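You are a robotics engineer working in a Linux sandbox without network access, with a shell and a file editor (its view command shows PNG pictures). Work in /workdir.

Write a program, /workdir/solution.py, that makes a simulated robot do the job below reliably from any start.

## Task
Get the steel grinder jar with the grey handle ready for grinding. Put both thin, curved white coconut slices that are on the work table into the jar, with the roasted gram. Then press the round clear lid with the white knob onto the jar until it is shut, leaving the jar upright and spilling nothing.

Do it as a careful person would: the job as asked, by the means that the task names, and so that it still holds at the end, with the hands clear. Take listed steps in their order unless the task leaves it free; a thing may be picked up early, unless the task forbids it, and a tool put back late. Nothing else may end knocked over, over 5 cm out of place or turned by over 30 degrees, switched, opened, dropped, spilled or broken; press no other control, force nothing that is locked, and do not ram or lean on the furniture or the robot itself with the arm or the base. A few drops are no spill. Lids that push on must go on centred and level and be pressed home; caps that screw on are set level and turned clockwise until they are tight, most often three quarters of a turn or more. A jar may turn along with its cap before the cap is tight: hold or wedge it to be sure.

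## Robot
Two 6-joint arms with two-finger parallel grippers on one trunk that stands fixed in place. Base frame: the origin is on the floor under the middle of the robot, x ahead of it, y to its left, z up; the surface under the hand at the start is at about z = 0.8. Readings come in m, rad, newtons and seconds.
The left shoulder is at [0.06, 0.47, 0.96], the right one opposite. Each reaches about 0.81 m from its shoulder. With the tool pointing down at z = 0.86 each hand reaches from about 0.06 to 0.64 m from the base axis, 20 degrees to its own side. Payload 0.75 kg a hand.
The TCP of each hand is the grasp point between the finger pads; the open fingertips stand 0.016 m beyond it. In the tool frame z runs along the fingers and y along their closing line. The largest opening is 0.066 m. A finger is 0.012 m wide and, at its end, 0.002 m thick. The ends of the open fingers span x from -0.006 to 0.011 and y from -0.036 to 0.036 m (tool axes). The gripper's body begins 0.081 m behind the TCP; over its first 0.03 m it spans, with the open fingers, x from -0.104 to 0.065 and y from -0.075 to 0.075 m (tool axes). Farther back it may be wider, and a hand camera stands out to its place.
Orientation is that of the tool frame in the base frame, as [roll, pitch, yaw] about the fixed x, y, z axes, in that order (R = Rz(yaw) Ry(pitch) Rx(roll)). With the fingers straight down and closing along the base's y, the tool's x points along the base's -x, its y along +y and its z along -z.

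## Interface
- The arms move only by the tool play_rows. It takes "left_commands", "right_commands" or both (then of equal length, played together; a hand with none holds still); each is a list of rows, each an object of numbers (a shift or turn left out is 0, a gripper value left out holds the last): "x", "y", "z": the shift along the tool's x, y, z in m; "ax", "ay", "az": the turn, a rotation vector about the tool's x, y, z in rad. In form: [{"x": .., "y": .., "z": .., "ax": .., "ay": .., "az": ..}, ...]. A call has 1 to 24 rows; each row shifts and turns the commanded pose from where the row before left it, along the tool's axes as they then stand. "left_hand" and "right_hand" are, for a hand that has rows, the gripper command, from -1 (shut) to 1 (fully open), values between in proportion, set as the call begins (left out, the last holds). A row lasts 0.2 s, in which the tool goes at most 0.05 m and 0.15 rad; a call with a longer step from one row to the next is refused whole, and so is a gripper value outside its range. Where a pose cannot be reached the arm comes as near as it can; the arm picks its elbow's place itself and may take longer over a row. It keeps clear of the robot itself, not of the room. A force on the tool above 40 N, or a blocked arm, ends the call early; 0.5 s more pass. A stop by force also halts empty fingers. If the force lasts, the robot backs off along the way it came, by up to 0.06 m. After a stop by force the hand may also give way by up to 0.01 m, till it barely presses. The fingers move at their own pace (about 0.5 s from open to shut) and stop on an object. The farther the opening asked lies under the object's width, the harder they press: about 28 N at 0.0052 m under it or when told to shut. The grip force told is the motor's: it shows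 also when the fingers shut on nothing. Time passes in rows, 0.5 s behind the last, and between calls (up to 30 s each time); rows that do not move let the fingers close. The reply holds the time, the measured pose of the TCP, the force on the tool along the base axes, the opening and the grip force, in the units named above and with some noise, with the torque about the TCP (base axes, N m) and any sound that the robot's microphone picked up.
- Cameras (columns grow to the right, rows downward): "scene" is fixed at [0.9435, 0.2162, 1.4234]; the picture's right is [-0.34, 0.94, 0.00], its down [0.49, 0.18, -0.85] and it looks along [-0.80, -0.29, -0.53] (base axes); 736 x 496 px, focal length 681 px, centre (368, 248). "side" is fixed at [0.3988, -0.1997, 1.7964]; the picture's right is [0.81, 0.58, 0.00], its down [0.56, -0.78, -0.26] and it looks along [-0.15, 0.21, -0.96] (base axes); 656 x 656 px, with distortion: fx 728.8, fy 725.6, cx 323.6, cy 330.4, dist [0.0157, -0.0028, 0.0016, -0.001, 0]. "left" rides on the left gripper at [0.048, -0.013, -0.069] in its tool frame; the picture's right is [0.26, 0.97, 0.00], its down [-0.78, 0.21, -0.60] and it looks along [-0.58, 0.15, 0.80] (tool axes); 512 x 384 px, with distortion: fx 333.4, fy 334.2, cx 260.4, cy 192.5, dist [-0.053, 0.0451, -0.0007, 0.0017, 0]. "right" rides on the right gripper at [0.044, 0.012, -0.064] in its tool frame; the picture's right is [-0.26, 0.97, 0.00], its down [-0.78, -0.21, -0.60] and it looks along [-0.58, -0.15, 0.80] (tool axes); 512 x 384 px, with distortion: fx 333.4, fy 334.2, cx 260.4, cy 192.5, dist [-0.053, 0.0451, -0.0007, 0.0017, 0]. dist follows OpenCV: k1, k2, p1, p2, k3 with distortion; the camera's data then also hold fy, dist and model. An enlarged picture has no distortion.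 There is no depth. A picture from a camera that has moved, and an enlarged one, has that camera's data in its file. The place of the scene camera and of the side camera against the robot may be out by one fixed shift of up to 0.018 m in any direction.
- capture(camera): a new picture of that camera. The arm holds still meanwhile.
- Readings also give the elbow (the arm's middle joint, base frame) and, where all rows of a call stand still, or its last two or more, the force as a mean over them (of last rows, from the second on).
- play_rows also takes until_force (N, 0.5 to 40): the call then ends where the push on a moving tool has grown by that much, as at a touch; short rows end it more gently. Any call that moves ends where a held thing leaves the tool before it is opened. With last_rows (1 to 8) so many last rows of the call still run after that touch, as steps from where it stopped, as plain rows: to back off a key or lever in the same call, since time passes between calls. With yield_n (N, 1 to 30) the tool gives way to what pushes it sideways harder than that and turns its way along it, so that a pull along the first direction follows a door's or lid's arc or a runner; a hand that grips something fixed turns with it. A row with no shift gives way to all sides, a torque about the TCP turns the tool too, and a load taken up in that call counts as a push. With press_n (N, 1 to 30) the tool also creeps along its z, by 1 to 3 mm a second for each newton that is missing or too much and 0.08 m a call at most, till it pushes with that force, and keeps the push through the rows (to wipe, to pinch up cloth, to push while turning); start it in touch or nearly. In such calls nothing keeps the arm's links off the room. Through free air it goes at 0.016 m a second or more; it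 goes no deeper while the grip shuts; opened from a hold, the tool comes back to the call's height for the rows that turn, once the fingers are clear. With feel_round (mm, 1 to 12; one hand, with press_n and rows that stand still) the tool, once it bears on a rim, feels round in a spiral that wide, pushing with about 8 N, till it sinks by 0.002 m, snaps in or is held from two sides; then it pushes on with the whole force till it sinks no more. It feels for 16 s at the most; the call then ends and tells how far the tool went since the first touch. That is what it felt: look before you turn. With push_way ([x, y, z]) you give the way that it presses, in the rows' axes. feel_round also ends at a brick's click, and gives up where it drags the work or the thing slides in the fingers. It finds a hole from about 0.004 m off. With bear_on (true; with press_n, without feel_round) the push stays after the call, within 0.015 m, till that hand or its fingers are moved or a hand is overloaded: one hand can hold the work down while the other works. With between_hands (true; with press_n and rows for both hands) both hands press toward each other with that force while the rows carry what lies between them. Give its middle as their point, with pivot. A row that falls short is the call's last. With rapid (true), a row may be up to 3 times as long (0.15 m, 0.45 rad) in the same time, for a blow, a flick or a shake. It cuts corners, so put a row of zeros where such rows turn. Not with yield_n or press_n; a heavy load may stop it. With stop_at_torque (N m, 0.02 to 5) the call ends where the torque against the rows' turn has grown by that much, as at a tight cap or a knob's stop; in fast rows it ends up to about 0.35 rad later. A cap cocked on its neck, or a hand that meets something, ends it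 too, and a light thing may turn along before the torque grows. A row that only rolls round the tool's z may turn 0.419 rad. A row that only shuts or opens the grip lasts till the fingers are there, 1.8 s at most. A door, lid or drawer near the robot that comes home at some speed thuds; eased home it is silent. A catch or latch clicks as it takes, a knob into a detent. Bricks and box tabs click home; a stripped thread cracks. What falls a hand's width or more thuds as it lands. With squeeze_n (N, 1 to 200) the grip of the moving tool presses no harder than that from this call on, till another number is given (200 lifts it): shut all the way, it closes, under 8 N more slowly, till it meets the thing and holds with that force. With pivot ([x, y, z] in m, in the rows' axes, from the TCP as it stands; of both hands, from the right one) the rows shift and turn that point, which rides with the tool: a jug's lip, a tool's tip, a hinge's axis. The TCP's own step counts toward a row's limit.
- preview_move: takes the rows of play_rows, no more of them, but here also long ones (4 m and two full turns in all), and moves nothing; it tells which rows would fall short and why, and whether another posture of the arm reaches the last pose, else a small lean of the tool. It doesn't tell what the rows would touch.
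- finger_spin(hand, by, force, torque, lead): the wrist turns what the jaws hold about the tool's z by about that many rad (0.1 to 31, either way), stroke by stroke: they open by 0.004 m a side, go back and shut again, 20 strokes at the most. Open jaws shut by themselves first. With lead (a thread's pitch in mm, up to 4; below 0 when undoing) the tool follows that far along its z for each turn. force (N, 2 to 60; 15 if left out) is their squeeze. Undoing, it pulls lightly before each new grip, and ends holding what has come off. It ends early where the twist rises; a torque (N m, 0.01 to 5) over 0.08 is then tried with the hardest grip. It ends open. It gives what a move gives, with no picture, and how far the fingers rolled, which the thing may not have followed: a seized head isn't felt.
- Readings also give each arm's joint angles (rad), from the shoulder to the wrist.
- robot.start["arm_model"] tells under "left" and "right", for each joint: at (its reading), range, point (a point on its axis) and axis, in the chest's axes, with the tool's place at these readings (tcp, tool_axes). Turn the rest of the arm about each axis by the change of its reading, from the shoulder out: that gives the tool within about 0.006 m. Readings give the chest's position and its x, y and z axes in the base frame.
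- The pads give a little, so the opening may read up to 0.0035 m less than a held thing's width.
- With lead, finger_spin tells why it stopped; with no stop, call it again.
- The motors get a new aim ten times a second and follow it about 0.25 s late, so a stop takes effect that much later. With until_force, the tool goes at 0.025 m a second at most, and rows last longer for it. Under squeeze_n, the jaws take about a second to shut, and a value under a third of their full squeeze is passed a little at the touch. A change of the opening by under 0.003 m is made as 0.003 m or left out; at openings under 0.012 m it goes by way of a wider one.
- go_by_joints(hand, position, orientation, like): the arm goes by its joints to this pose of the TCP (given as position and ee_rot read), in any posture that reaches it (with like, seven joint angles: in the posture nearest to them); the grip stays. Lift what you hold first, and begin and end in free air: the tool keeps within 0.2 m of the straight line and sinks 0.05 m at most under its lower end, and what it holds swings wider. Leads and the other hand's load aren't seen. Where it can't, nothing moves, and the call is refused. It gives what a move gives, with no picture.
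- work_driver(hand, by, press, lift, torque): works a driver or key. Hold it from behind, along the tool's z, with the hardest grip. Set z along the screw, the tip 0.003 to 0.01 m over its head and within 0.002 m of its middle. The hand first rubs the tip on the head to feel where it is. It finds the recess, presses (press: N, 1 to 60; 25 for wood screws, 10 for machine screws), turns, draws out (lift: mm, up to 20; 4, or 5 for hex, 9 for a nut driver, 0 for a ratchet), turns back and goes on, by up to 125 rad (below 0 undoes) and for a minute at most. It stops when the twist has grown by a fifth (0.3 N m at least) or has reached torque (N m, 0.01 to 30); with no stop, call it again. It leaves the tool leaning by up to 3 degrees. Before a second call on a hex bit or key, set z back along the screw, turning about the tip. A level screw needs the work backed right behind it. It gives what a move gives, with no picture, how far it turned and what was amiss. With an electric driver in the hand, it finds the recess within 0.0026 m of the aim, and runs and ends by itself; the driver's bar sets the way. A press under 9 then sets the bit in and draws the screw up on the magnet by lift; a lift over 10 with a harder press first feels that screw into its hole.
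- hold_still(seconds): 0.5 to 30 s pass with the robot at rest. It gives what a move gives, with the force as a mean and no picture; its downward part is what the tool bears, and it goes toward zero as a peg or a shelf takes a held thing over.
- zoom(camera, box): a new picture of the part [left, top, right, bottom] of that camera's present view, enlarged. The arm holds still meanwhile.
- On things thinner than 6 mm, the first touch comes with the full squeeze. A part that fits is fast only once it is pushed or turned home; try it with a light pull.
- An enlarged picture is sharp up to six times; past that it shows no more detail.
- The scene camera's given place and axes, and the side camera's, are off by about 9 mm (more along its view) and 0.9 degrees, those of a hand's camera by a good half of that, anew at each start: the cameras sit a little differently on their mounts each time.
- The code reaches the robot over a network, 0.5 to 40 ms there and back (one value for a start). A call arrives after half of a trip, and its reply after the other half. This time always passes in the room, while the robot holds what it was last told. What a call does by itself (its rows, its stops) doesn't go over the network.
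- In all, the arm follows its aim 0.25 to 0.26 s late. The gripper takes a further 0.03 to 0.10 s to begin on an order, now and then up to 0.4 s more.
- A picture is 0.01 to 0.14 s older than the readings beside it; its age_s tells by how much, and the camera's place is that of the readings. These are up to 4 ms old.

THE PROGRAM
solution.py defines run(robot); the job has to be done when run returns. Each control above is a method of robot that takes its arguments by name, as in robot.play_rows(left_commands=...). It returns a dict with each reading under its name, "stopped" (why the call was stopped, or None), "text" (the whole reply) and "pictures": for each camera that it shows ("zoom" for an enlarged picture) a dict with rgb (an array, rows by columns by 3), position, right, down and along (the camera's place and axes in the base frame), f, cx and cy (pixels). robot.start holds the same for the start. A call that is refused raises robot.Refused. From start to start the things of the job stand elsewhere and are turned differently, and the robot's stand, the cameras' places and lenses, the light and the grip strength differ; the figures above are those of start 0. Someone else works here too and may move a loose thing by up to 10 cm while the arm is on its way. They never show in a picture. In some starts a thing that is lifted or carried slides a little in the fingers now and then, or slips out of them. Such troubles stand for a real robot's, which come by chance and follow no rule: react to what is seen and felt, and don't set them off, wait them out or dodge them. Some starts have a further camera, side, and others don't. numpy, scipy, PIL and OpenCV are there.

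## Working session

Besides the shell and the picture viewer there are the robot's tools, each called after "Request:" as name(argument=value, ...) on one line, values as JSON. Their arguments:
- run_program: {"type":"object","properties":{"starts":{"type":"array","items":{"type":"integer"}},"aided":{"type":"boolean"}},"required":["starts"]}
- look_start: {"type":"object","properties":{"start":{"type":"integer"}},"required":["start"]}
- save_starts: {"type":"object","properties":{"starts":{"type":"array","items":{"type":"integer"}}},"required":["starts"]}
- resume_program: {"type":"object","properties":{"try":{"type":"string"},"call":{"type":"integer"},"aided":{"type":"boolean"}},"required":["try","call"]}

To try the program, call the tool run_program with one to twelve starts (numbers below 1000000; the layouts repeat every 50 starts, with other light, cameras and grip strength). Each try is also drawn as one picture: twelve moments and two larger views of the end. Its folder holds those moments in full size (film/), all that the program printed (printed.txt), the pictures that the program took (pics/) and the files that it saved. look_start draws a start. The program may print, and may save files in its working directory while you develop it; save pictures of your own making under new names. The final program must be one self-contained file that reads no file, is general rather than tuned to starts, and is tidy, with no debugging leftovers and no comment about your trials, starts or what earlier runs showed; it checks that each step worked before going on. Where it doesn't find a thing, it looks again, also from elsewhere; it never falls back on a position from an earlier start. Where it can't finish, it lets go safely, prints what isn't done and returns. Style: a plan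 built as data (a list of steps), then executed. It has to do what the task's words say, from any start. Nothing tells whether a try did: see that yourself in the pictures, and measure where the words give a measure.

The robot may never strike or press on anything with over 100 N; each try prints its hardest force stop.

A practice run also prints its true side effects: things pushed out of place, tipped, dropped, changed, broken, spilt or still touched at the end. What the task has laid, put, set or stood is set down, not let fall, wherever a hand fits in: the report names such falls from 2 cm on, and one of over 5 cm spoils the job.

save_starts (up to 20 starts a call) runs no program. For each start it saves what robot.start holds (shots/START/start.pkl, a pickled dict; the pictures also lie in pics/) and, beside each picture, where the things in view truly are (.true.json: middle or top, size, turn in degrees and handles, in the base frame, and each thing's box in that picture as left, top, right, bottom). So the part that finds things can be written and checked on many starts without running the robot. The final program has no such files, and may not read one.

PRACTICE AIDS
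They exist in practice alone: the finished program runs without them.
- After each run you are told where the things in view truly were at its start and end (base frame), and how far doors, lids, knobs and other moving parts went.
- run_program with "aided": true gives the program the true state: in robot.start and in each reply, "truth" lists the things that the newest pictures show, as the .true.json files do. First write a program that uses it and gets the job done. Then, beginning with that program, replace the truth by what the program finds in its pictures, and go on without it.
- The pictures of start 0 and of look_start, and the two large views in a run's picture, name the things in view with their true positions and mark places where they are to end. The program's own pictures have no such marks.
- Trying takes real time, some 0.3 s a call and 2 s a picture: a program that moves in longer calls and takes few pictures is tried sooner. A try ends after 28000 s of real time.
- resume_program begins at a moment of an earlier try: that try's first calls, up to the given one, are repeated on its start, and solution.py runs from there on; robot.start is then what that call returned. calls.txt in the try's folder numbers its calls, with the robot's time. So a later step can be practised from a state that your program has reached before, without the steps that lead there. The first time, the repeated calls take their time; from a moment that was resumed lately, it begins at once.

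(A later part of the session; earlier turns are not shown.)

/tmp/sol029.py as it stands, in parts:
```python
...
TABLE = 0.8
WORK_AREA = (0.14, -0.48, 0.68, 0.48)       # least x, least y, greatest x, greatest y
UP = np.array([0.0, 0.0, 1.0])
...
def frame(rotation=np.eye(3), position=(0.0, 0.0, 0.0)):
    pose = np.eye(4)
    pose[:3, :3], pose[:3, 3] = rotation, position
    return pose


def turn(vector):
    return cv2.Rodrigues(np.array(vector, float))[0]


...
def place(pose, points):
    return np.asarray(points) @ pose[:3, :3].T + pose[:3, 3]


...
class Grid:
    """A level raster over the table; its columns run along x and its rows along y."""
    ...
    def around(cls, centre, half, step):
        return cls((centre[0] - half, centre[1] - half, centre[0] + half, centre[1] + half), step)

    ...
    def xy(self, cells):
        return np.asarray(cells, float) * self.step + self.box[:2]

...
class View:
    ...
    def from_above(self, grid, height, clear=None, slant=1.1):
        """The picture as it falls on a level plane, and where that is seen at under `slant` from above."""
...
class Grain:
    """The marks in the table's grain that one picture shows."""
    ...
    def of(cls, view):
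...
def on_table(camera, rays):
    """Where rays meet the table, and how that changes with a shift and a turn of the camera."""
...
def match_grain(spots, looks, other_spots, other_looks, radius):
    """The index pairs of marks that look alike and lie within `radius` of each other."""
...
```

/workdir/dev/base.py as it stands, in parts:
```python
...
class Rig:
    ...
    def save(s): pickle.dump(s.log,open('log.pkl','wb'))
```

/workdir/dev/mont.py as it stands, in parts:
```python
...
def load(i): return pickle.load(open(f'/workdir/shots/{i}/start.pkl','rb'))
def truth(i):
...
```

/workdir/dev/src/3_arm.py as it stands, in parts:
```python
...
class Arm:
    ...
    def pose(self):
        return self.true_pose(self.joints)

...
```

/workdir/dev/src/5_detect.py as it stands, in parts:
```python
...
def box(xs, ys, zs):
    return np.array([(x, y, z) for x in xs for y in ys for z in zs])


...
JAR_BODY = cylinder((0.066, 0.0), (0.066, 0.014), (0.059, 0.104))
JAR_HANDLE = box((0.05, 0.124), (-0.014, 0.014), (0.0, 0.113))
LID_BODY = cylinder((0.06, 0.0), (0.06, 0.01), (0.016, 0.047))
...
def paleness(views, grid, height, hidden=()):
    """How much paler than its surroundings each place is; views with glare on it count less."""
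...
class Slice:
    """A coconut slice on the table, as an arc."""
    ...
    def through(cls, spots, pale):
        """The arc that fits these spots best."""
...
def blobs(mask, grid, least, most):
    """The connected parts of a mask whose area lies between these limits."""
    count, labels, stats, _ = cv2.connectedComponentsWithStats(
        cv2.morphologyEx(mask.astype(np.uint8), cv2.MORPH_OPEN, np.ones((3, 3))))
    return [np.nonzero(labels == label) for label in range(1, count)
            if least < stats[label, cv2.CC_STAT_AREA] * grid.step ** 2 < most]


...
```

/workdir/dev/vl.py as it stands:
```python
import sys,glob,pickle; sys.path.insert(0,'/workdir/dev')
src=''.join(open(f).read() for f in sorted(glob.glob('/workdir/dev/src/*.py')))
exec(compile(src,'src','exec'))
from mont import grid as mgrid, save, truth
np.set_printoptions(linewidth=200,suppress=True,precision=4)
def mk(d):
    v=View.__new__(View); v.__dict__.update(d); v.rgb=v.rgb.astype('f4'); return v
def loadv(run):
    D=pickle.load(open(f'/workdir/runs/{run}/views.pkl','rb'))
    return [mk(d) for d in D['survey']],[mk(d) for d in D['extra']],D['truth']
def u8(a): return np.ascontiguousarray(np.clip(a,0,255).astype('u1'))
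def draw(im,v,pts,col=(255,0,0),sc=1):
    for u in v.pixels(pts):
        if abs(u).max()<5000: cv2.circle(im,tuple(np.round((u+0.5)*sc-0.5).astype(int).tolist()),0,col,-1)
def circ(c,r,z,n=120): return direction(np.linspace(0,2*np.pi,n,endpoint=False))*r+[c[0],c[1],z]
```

```bash
cd /workdir && cat > /tmp/r5.py <<'E'
import json,glob,sys,collections,numpy as np
A=[dict(json.loads(l),s=f.split('/')[1]) for f in sorted(glob.glob('runs/03[45]_start*/res.jsonl')) for l in open(f)]
print(A[0]); 
B=[R for R in A if R['s'].startswith('035') and 'fz' in R]
for R in sorted(B,key=lambda R:-R['g'])[:45]:
    if R['w']>0.001: print(R['s'],R['kind'],R['L'],'sq',R['sq'],'st',R['start'],'c',R['c'],'rep',R['rep'],'fz',R['fz'],'g',R['g'],'w',R['w'],'dt %.1f'%R['dt'],R.get('err',''))
v=[R for R in B if R['sq'] in(7,7.9) and R['start']==0.022 and R['c']==0 and R['w']>0.001]
for sq in (7,7.9): print(sq,sorted(round(R['g']) for R in v if R['sq']==sq))
print(collections.Counter(round(R['dt'],1) for R in v))
E
python3 /tmp/r5.py
```

```text
{'n': 47, 'kind': '4', 'aim': 9, 'follow': 0, 'stage': 'shut', 'ws': [[0.0085, 0.0085, 14.7], [0.009555555555555557, 0.0092, 2.3], [0.008314814814814817, 0.0089, 3.2], [0.007240740740740742, 0.0078, 15.4], [0.008425925925925927, 0.0089, 3.7], [0.007444444444444445, 0.0085, 4.8]], 'rep': 0, 'dist': 0, 'left': 0.002262890352158098, 'eased': -2.184616582412424e-06, 'err': '', 'z': 0.8160560387505063, 'at': [0.2752128322344353, -0.12400988869366511], 'lands': [0.281, -0.126, 0.803], 's': '034_start0'}
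035_start11 4 ease sq 7 st 0.022 c 0.0055 rep 1 fz 0.7 g 33.4 w 0.0054 dt 2.9 left
035_start11 4 fz sq 9 st 0.015 c 0.0055 rep 0 fz 4.8 g 33.1 w 0.0051 dt 2.2 left
035_start11 4 fz sq 9 st 0.015 c 0.0055 rep 0 fz 1.2 g 32.8 w 0.0051 dt 2.1 left
035_start11 4 fz sq 5 st 0.022 c 0.0055 rep 0 fz 6.2 g 32.6 w 0.0051 dt 2.6 left
035_start11 5 one sq 7 st 0.022 c 0 rep 1 fz 0.5 g 31.6 w 0.006 dt 2.5 
035_start6 5 one sq 5 st 0.015 c 0 rep 0 fz -3.9 g 28.8 w 0.0065 dt 1.9 
035_start11 4 ease sq 7 st 0.022 c 0.0055 rep 0 fz -4.2 g 28.7 w 0.0051 dt 2.9 left
035_start18 4 fz sq 5 st 0.022 c 0 rep 0 fz 5.8 g 27.4 w 0.007 dt 2.7 
035_start9 4 ease sq 7 st 0.015 c 0 rep 0 fz -4.0 g 25.4 w 0.0061 dt 2.0 
035_start18 5 fz sq 9 st 0.022 c 0 rep 1 fz 4.9 g 24.2 w 0.0067 dt 2.9 
035_start18 5 one sq 9 st 0.015 c 0.0035 rep 1 fz 13.9 g 24.1 w 0.0061 dt 1.7 
035_start18 4 one sq 9 st 0.015 c 0 rep 1 fz 6.3 g 23.9 w 0.0067 dt 1.9 
035_start9 4 fz sq 9 st 0.015 c 0.0055 rep 1 fz -0.1 g 23.4 w 0.0065 dt 1.7 
035_start6 5 ease sq 5 st 0.015 c 0.0035 rep 0 fz -3.1 g 23.2 w 0.0061 dt 1.9 
035_start18 5 one sq 7.9 st 0.015 c 0 rep 0 fz 11.1 g 22.6 w 0.0068 dt 3.4 
035_start6 5 ease sq 7 st 0.015 c 0 rep 0 fz -3.7 g 22.0 w 0.0065 dt 2.2 
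035_start6 5 ease sq 7 st 0.022 c 0 rep 1 fz -4.8 g 21.8 w 0.0065 dt 2.5 
035_start9 4 fz sq 9 st 0.015 c 0.0055 rep 1 fz 0.1 g 21.8 w 0.0065 dt 1.7 
035_start0 5 one sq 9 st 0.022 c 0.0035 rep 0 fz 5.4 g 21.6 w 0.0067 dt 3.1 
035_start6 5 one sq 9 st 0.015 c 0.0035 rep 1 fz -4.2 g 21.2 w 0.0068 dt 2.1 
035_start18 4 fz sq 7 st 0.015 c 0 rep 1 fz 1.0 g 20.9 w 0.0068 dt 1.9 
035_start9 4 one sq 7.9 st 0.022 c 0.0055 rep 0 fz 12.3 g 20.9 w 0.0068 dt 3.4 
035_start18 4 fz sq 5 st 0.022 c 0 rep 0 fz 2.2 g 20.8 w 0.0068 dt 2.5 
035_start18 5 ease sq 7 st 0.015 c 0.0035 rep 0 fz -4.1 g 20.3 w 0.007 dt 1.9 
035_start9 4 fz sq 9 st 0.015 c 0.0055 rep 0 fz 0.7 g 20.3 w 0.0072 dt 1.8 
035_start11 4 ease sq 5 st 0.022 c 0 rep 1 fz 0.7 g 20.2 w 0.0063 dt 2.5 
035_start9 5 one sq 5 st 0.015 c 0 rep 1 fz 10.3 g 20.2 w 0.0065 dt 6.9 
035_start18 4 fz sq 7.9 st 0.015 c 0 rep 0 fz 1.3 g 19.7 w 0.007 dt 1.9 
035_start18 4 fz sq 9 st 0.015 c 0 rep 1 fz 1.2 g 19.6 w 0.0076 dt 1.9 
035_start9 4 ease sq 7 st 0.015 c 0 rep 0 fz -5.3 g 19.6 w 0.0065 dt 1.9 
7 [4, 4, 4, 4, 4, 5, 5, 5, 5, 5, 5, 5, 6, 6, 7, 7, 7, 8, 8, 8, 8, 8, 8, 8, 8, 8, 8, 8, 8, 8, 9, 9, 9, 9, 9, 10, 10, 11, 11, 11, 12, 12, 15, 22, 32]
7.9 [5, 5, 6, 6, 6, 6, 6, 7, 7, 7, 7, 8, 8, 8, 8, 8, 8, 8, 9, 9, 9, 9, 9, 9, 9, 9, 9, 10, 10, 12, 12, 13, 13, 14, 14, 15, 16, 19]
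Counter({2.5: 34, 2.6: 12, 2.3: 10, 6.3: 6, 2.4: 5, 2.9: 3, 2.7: 3, 2.8: 2, 3.1: 2, 6.4: 1, 4.9: 1, 1.5: 1, 3.4: 1, 5.0: 1, 6.9: 1})
```

View /workdir/start0/pics/000_scene.png

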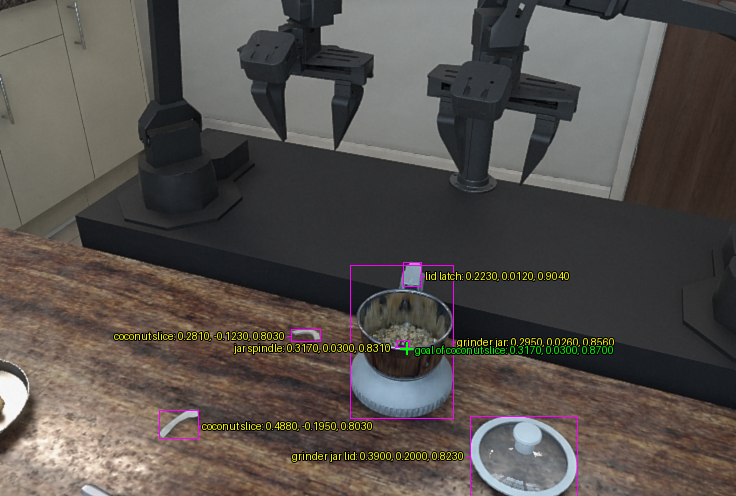

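```bash
cd /workdir && python3 - <<'E'
import sys; sys.path.insert(0,'dev')
from mont import truth
import numpy as np
for i in (0,1):
    T=truth(i)
    for t in (T if isinstance(T,list) else T.values()): print(i,{k:v for k,v in t.items() if k in('name','centre','size','top','yaw')} if isinstance(t,dict) else t)
E
cat dev/mont.py
```

```text
0 {'name': 'coconut slice', 'centre': [0.488, -0.195, 0.803], 'size': [0.052, 0.018, 0.01], 'yaw': -31.0}
0 {'name': 'grinder jar', 'centre': [0.295, 0.026, 0.856], 'size': [0.177, 0.131, 0.112], 'yaw': 11.0}
0 {'name': 'coconut slice', 'centre': [0.281, -0.123, 0.803], 'size': [0.043, 0.024, 0.005], 'yaw': 107.0}
0 {'name': 'lid latch', 'centre': [0.223, 0.012, 0.904]}
0 {'name': 'jar spindle', 'centre': [0.317, 0.03, 0.831]}
0 {'name': 'grinder jar lid', 'centre': [0.39, 0.2, 0.823], 'size': [0.119, 0.119, 0.047], 'yaw': -90.0}
1 {'name': 'coconut slice', 'centre': [0.4, -0.024, 0.803], 'size': [0.052, 0.018, 0.01], 'yaw': 178.0}
1 {'name': 'grinder jar', 'centre': [0.386, 0.095, 0.856], 'size': [0.177, 0.131, 0.112], 'yaw': -170.0}
1 {'name': 'coconut slice', 'centre': [0.29, -0.095, 0.803], 'size': [0.043, 0.024, 0.005], 'yaw': -27.0}
1 {'name': 'lid latch', 'centre': [0.458, 0.106, 0.904]}
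1 {'name': 'jar spindle', 'centre': [0.363, 0.091, 0.831]}
1 {'name': 'grinder jar lid', 'centre': [0.39, 0.25, 0.823], 'size': [0.119, 0.119, 0.047], 'yaw': -90.0}
1 {'name': 'tablespoon', 'centre': [0.621, -0.095, 0.809], 'size': [0.19, 0.04, 0.018], 'yaw': -101.0}
import pickle, numpy as np, cv2, json, sys, os
def load(i): return pickle.load(open(f'/workdir/shots/{i}/start.pkl','rb'))
def truth(i):
    out={}
    L=[]
    for c in ['scene','side','left','right']:
        f=f'/workdir/shots/{i}/pics/000_{c}.true.json'
        if os.path.exists(f):
            for t in json.load(open(f))['things']:
                if not any(u['name']==t['name'] and u['centre']==t['centre'] for u in L): L.append(t)
    return L
def grid(ims,cols,sc=1.0):
    ims=[cv2.resize(a,None,fx=sc,fy=sc,interpolation=cv2.INTER_AREA if sc<1 else cv2.INTER_CUBIC) if sc!=1 else a for a in ims]
    h=max(a.shape[0] for a in ims); w=max(a.shape[1] for a in ims)
    rows=(len(ims)+cols-1)//cols
    M=np.zeros((rows*h,cols*w,3),np.uint8)
    for k,a in enumerate(ims):
        r,c=divmod(k,cols); M[r*h:r*h+a.shape[0],c*w:c*w+a.shape[1]]=a
    return M
def save(n,a): cv2.imwrite(n,cv2.cvtColor(a,cv2.COLOR_RGB2BGR))
if __name__=='__main__':
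    for i in range(30):
        s=load(i); T=truth(i)
        print(i,list(s['pictures']), np.round(s['pictures']['scene']['position'],2), s['pictures']['scene']['f'], 'L',s['left_position'],'chest',s['chest position'])
        for t in T:
            if t['name'] in('jar spindle','lid latch') : print('     ',t['name'],t['centre'],t.get('axis')); continue
            print('     ',t['name'],t['centre'],t.get('size'),t.get('yaw'),t.get('tilt'),t.get('foot_top_z'))
```

```bash
cd /workdir && cat > /tmp/m1.py <<'E'
exec(open('dev/vl.py').read())
ims=[]
for run in sys.argv[1:]:
    _,V,T=loadv(run)
    S=V[:12]
    g=Grid((0.1,-0.6,0.8,0.6),0.002)
    tot=0;w=0
    for v in S:
        rgb,seen=v.from_above(g,TABLE); tot=tot+rgb*seen[...,None]; w=w+seen
    im=u8(tot/np.maximum(w,1)[...,None])
    gr=[Grain.of(v) for v in S]; sp=[on_table(v.pose,x.rays)[0] for v,x in zip(S,gr)]
    M=[]
    for i in range(12):
        for j in range(i):
            p=match_grain(sp[i],gr[i].looks,sp[j],gr[j].looks,0.08)
            if p.size:
                ok=np.linalg.norm(sp[i][p[0]]-sp[j][p[1]],axis=1)<0.002
                M.append(sp[i][p[0]][ok])
    M=np.vstack(M)
    for m in M: cv2.circle(im,tuple(((m-g.box[:2])/g.step).round().astype(int).tolist()),0,(0,255,0),-1)
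    print(run,len(M),np.percentile(M[:,0],[0,0.1,0.5,1,2]),[ (t['name'][:14],t['centre'][:2]) for t in T if 'lid' in t['name'] and 'latch' not in t['name']])
    ims.append(im)
save('/tmp/a.png',mgrid(ims,4))
E
python3 /tmp/m1.py 034_start8 034_start9 034_start0 034_start13
```

```text
034_start8 7299 [0.1578 0.2627 0.2652 0.2698 0.2733] [('grinder jar li', [0.44, 0.15])]
034_start9 7043 [0.2522 0.2628 0.2657 0.268  0.2727] [('grinder jar li', [0.44, 0.25])]
034_start0 7928 [0.2111 0.2143 0.2177 0.221  0.2254] [('grinder jar li', [0.39, 0.2])]
034_start13 8148 [0.2099 0.2136 0.217  0.2197 0.2231] [('grinder jar li', [0.39, 0.2])]
```

View /tmp/a.png

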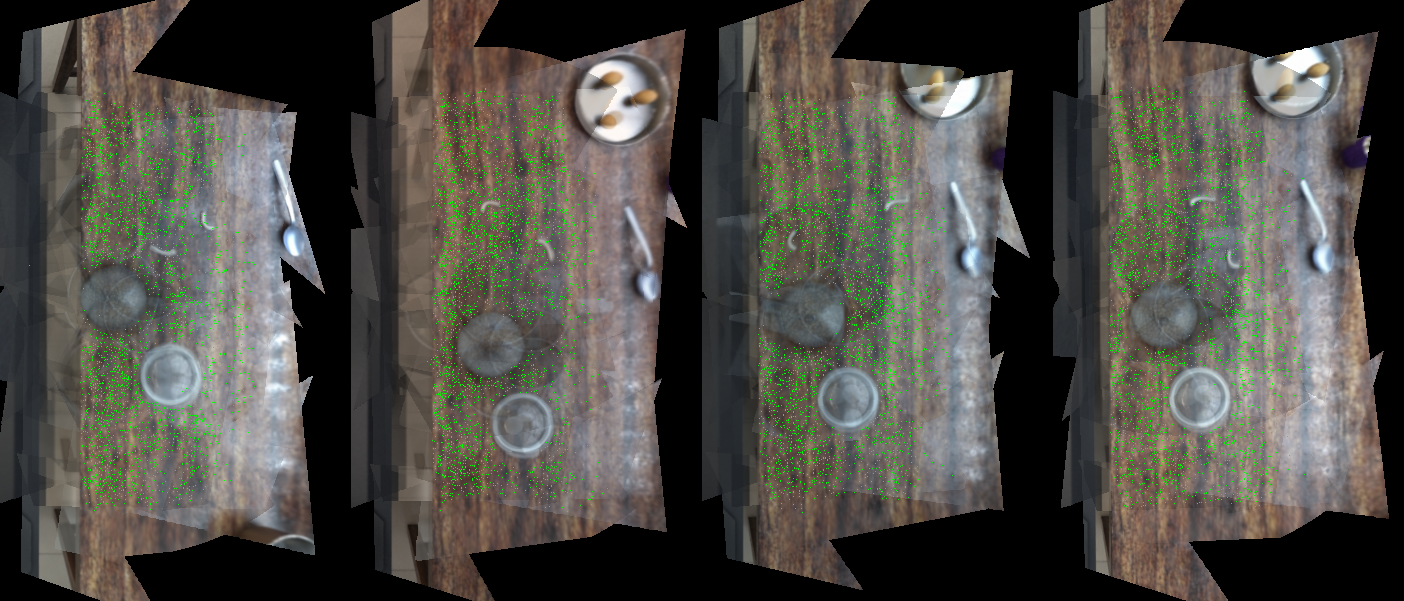

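```bash
cd /workdir && for r in 034_start8 034_start9; do grep -n "survey\|!!\|truth coconut" runs/$r/log.txt | cut -c1-220 | awk '/survey/{print last; print last2; print} /slice0.05/{last=$0} /slice0.04/{last2=$0}' | head -20; done; grep -c " look " runs/034_start8/log.txt
```

```text
2:   0.0 #0       truth coconut slice0.052 [ 0.425 -0.105  0.803] 34 -178.0
3:   0.0 #0       truth coconut slice0.043 [ 0.513 -0.165  0.803] 8 75.0
36: 102.9 #38 survey 7.7s jar [326.9  -4.4] 6 lid [437.6 151.3 800. ] [([424.7, -96.7], [40.4, 54.2, 9.2], 0.78), ([505.8, -154.3], [18.7, 44.5, 6.8], 0.65)]
103: 194.1 #86       truth coconut slice0.052 [ 0.424 -0.104  0.803] 15 -176.0
104: 194.1 #86       truth coconut slice0.043 [ 0.412 -0.132  0.803] 8 -79.0
162: 325.8 #137 survey 7.5s jar [326.6  -4.5] 6 lid [437.6 151.3 800. ] [([418.3, -131.6], [18.7, 46.7, 7.1], 0.8)]
103: 194.1 #86       truth coconut slice0.052 [ 0.424 -0.104  0.803] 15 -176.0
186: 364.7 #156       truth coconut slice0.043 [ 0.371 -0.228  0.803] 8 82.0
247: 503.3 #210 survey 8.0s jar [326.7  -4.6] 6 lid [437.6 151.3 800. ] [([365.7, -217.6], [18.9, 46.7, 6.9], 0.68)]
103: 194.1 #86       truth coconut slice0.052 [ 0.424 -0.104  0.803] 15 -176.0
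280: 543.7 #232       truth coconut slice0.043 [ 0.371 -0.23   0.803] 8 71.0
340: 680.4 #285 survey 7.6s jar [326.6  -4.5] 6 lid [437.5 151.4 800. ] [([366.5, -217.7], [18.8, 45.3, 6.4], 0.67)]
103: 194.1 #86       truth coconut slice0.052 [ 0.424 -0.104  0.803] 15 -176.0
371: 721.2 #309       truth coconut slice0.043 [ 0.371 -0.23   0.803] 8 65.0
427: 850.9 #358 survey 7.2s jar [326.8  -4.5] 6 lid [437.6 151.3 800. ] [([367.1, -218.2], [18.8, 46.4, 6.8], 0.69)]
103: 194.1 #86       truth coconut slice0.052 [ 0.424 -0.104  0.803] 15 -176.0
468: 899.2 #386       truth coconut slice0.043 [ 0.371 -0.232  0.803] 8 55.0
525:1032.4 #436 survey 71.6s jar [326.5  -4.4] 6 lid [437.6 151.3 800. ] [([368.8, -219.9], [20.0, 46.5, 7.0], 0.68)]
103: 194.1 #86       truth coconut slice0.052 [ 0.424 -0.104  0.803] 15 -176.0
567:1087.8 #465       truth coconut slice0.043 [ 0.37  -0.232  0.803] 8 49.0
2:   0.0 #0       truth coconut slice0.052 [ 0.488 -0.102  0.803] 34 47.0
3:   0.0 #0       truth coconut slice0.043 [ 0.378 -0.19   0.803] 8 178.0
36: 102.5 #38 survey 7.8s jar [379.2  89.5] -2 lid [440.2 245.9 800. ] [([373.5, -195.5], [19.0, 47.7, 7.4], 0.61), ([492.2, -105.8], [40.6, 55.4, 9.1], 0.59)]
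106: 186.5 #87       truth coconut slice0.052 [ 0.49  -0.107  0.803] 15 46.0
65: 142.8 #59       truth coconut slice0.043 [ 0.325 -0.272  0.803] 8 89.0
163: 323.3 #137 survey 7.8s jar [379.1  89.7] -2 lid [440.2 245.9 800. ] [([320.3, -266.1], [18.5, 48.1, 7.8], 0.7)]
106: 186.5 #87       truth coconut slice0.052 [ 0.49  -0.107  0.803] 15 46.0
203: 370.1 #165       truth coconut slice0.043 [ 0.326 -0.272  0.803] 8 84.0
262: 503.6 #217 survey 7.9s jar [378.7  89.7] -2 lid [440.2 246.  800. ] [([321.7, -265.4], [18.9, 48.1, 8.0], 0.72)]
106: 186.5 #87       truth coconut slice0.052 [ 0.49  -0.107  0.803] 15 46.0
305: 551.5 #246       truth coconut slice0.043 [ 0.325 -0.274  0.803] 7 74.0
361: 682.1 #295 survey 7.7s jar [378.7  89.8] -2 lid [440.1 245.9 800. ] [([322.1, -266.5], [18.3, 47.9, 7.8], 0.7)]
106: 186.5 #87       truth coconut slice0.052 [ 0.49  -0.107  0.803] 15 46.0
422: 752.7 #338       truth coconut slice0.043 [ 0.326 -0.274  0.803] 7 60.0
480: 887.5 #389 survey 7.6s jar [379.1  89.4] -2 lid [440.1 245.9 800. ] [([324.2, -265.8], [18.6, 47.9, 7.9], 0.7)]
106: 186.5 #87       truth coconut slice0.052 [ 0.49  -0.107  0.803] 15 46.0
502: 917.0 #408       truth coconut slice0.043 [ 0.327 -0.274  0.803] 7 61.0
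560:1049.1 #459 survey 7.6s jar [379.   89.9] -2 lid [440.2 246.  800. ] [([325.5, -265.6], [19.0, 47.9, 8.3], 0.72)]
104
```

```bash
cd /workdir && cat > /tmp/m2.py <<'E'
exec(open('dev/vl.py').read())
import re
def surveys(run):
    _,V,T=loadv(run); out=[]; last=[]; tr={}
    for l in open(f'runs/{run}/log.txt'):
        m=re.search(r' look (\d+) ',l)
        if m: last.append((int(m.group(1)),'zoom' in l))
        m=re.search(r'truth (coconut slice[\d.]+) \[(.*?)\] (\S+) (\S+)',l)
        if m: tr[m.group(1)]=(np.array(m.group(2).split(),float),m.group(3))
        m=re.search(r' survey .*jar \[(.*?)\] (\S+) lid \[(.*?)\]',l)
        if m:
            jar=frame(turn(UP*np.radians(float(m.group(2)))),np.r_[np.array(m.group(1).split(),float)/1e3,TABLE]); lid=frame(position=np.array(m.group(3).split(),float)/1e3)
            if not out: S=V[:12]
            else:
                idx=[i for i,z in last]
                # the sweep: twelve whole pictures in a row
                k=max(i for i in range(len(last)-11) if not any(z for _,z in last[i:i+12]))
                ks=[i for i in range(len(last)-11) if not any(z for _,z in last[i:i+12])]
                def high(i): return all(V[j].hand[2,3]>0.98 for j,_ in last[i:i+12]) and abs(V[last[i][0]].hand[0,3]-0.2)<0.02
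                k=max([i for i in ks if high(i)] or [k])
                S=[V[i] for i,_ in last[k:k+12]]
            out.append((S,jar,lid,dict(tr))); last=[]
    return out
E
cat > /tmp/m3.py <<'E'
exec(open('/tmp/m2.py').read())
ims=[]
for run in sys.argv[1:]:
  for S,jar,lid,tr in surveys(run)[:3]:
    c=tr['coconut slice0.052'][0]; g=Grid.around(c[:2],0.05,0.001)
    hidden = place(jar, JAR_BODY), place(jar, JAR_HANDLE), place(lid, LID_BODY)
    pale=paleness(S,g,TABLE+0.004,hidden)
    ims.append(cv2.resize(u8(np.dstack([pale*300]*3)),None,fx=2,fy=2,interpolation=cv2.INTER_NEAREST))
    v=min(S,key=lambda v:np.linalg.norm(v.pose[:3,3]-c)+ (0 if v.from_above(g,TABLE)[1].all() else 9))
    ims.append(cv2.resize(u8(v.from_above(g,TABLE+.004)[0]),None,fx=2,fy=2))
    for level in (0.35,0.25,0.5,0.18):
        for blob in blobs(pale>level,g,100e-6,1500e-6):
            a=Slice.through(g.xy(np.transpose(blob[::-1])), float(np.median(pale[blob])))
            print(run,level,len(blob[0]),np.round([a.radius*1e3,a.length*1e3,a.width*1e3,a.paleness],2))
save('/tmp/a.png',mgrid(ims,6))
E
python3 /tmp/m3.py 034_start8 034_start9
```

```text
034_start8 0.35 423 [38.91 53.91  8.61  0.7 ]
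034_start8 0.25 471 [40.06 54.67  9.34  0.68]
034_start8 0.5 360 [38.22 51.83  7.62  0.71]
034_start8 0.18 494 [39.8  54.73  9.62  0.67]
034_start8 0.35 287 [18.32 46.08  6.73  0.71]
034_start8 0.35 363 [67.69 53.17  7.34  0.65]
034_start8 0.25 314 [18.56 46.84  7.3   0.69]
034_start8 0.25 405 [68.77 54.09  7.91  0.64]
034_start8 0.5 243 [18.4  45.32  5.96  0.73]
034_start8 0.5 298 [65.81 52.69  6.19  0.67]
034_start8 0.18 338 [18.78 47.1   7.67  0.68]
034_start8 0.18 125 [67.91 25.41  5.12  0.24]
034_start8 0.18 438 [67.46 54.83  8.38  0.62]
034_start8 0.35 382 [62.99 53.3   7.64  0.7 ]
034_start8 0.25 423 [58.02 54.49  8.23  0.67]
034_start8 0.5 323 [60.24 51.89  6.64  0.72]
034_start8 0.18 452 [58.57 54.99  8.61  0.66]
034_start9 0.35 417 [39.02 55.03  8.39  0.52]
034_start9 0.25 500 [39.75 55.34  9.58  0.5 ]
034_start9 0.5 151 [154.08  24.77   6.03   0.59]
034_start9 0.18 549 [39.48 55.87 10.3   0.49]
034_start9 0.35 373 [70.32 50.73  7.68  0.58]
034_start9 0.25 440 [67.7  51.91  8.78  0.55]
034_start9 0.5 270 [81.34 49.66  5.99  0.61]
034_start9 0.18 488 [68.42 52.33  9.58  0.53]
034_start9 0.35 369 [73.4  51.11  7.61  0.58]
034_start9 0.25 431 [69.84 51.99  8.7   0.55]
034_start9 0.5 265 [75.65 50.29  5.9   0.61]
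034_start9 0.18 476 [67.46 52.61  9.37  0.53]
```

View /tmp/a.png

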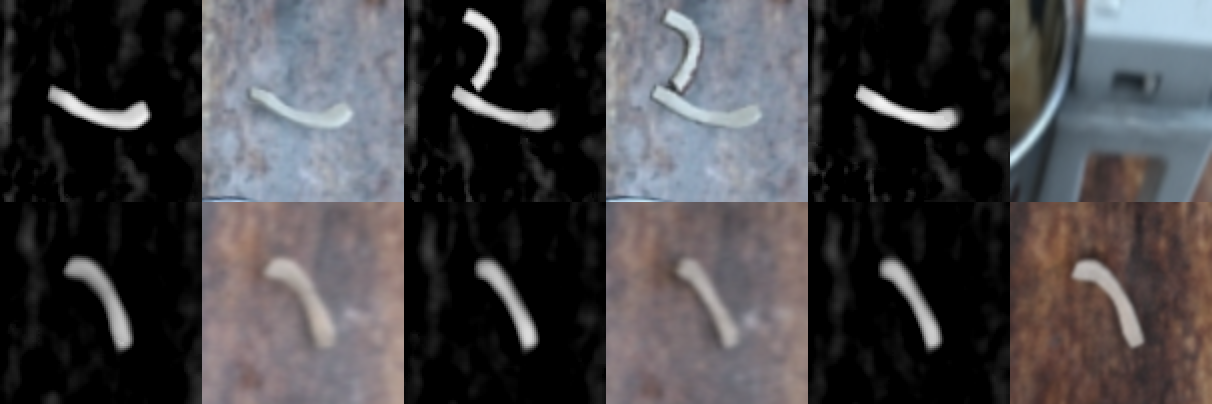

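```bash
cd /workdir
cp /tmp/m2.py dev/sv.py
cat > dev/mkpale.py <<'E'
exec(open('dev/sv.py').read())
import os
from multiprocessing import Pool
def work(run):
    out=[]
    try:
        for k,(S,jar,lid,tr) in enumerate(surveys(run)):
            hidden = place(jar, JAR_BODY), place(jar, JAR_HANDLE), place(lid, LID_BODY)
            out.append(dict(run=run,k=k,jar=jar,lid=lid,tr=tr,pale=paleness(S,Grid(WORK_AREA,0.001),TABLE+0.004,hidden).astype('f2')))
    except Exception as e: print(run,'ERR',repr(e)[:80])
    return out
cv2.setNumThreads(1)
runs=[r for r in sorted(os.listdir('runs')) if r[:3]>=sys.argv[1] and os.path.exists(f'runs/{r}/views.pkl') and os.path.exists(f'runs/{r}/log.txt')]
old=pickle.load(open('dev/pales.pkl','rb')) if os.path.exists('dev/pales.pkl') else []
runs=[r for r in runs if r not in {d['run'] for d in old}]
with Pool(2) as p: D=sum(p.map(work,runs,1),[])
pickle.dump(old+D,open('dev/pales.pkl','wb')); print(len(old),len(D))
E
time python3 dev/mkpale.py 019; df -h /workdir | tail -1; du -sh runs
```

```text
0 142
/dev/vda        252G  6.5G   75G   8% /
4.8G	runs
real	1m32.866s
user	2m55.825s
sys	0m7.252s
```

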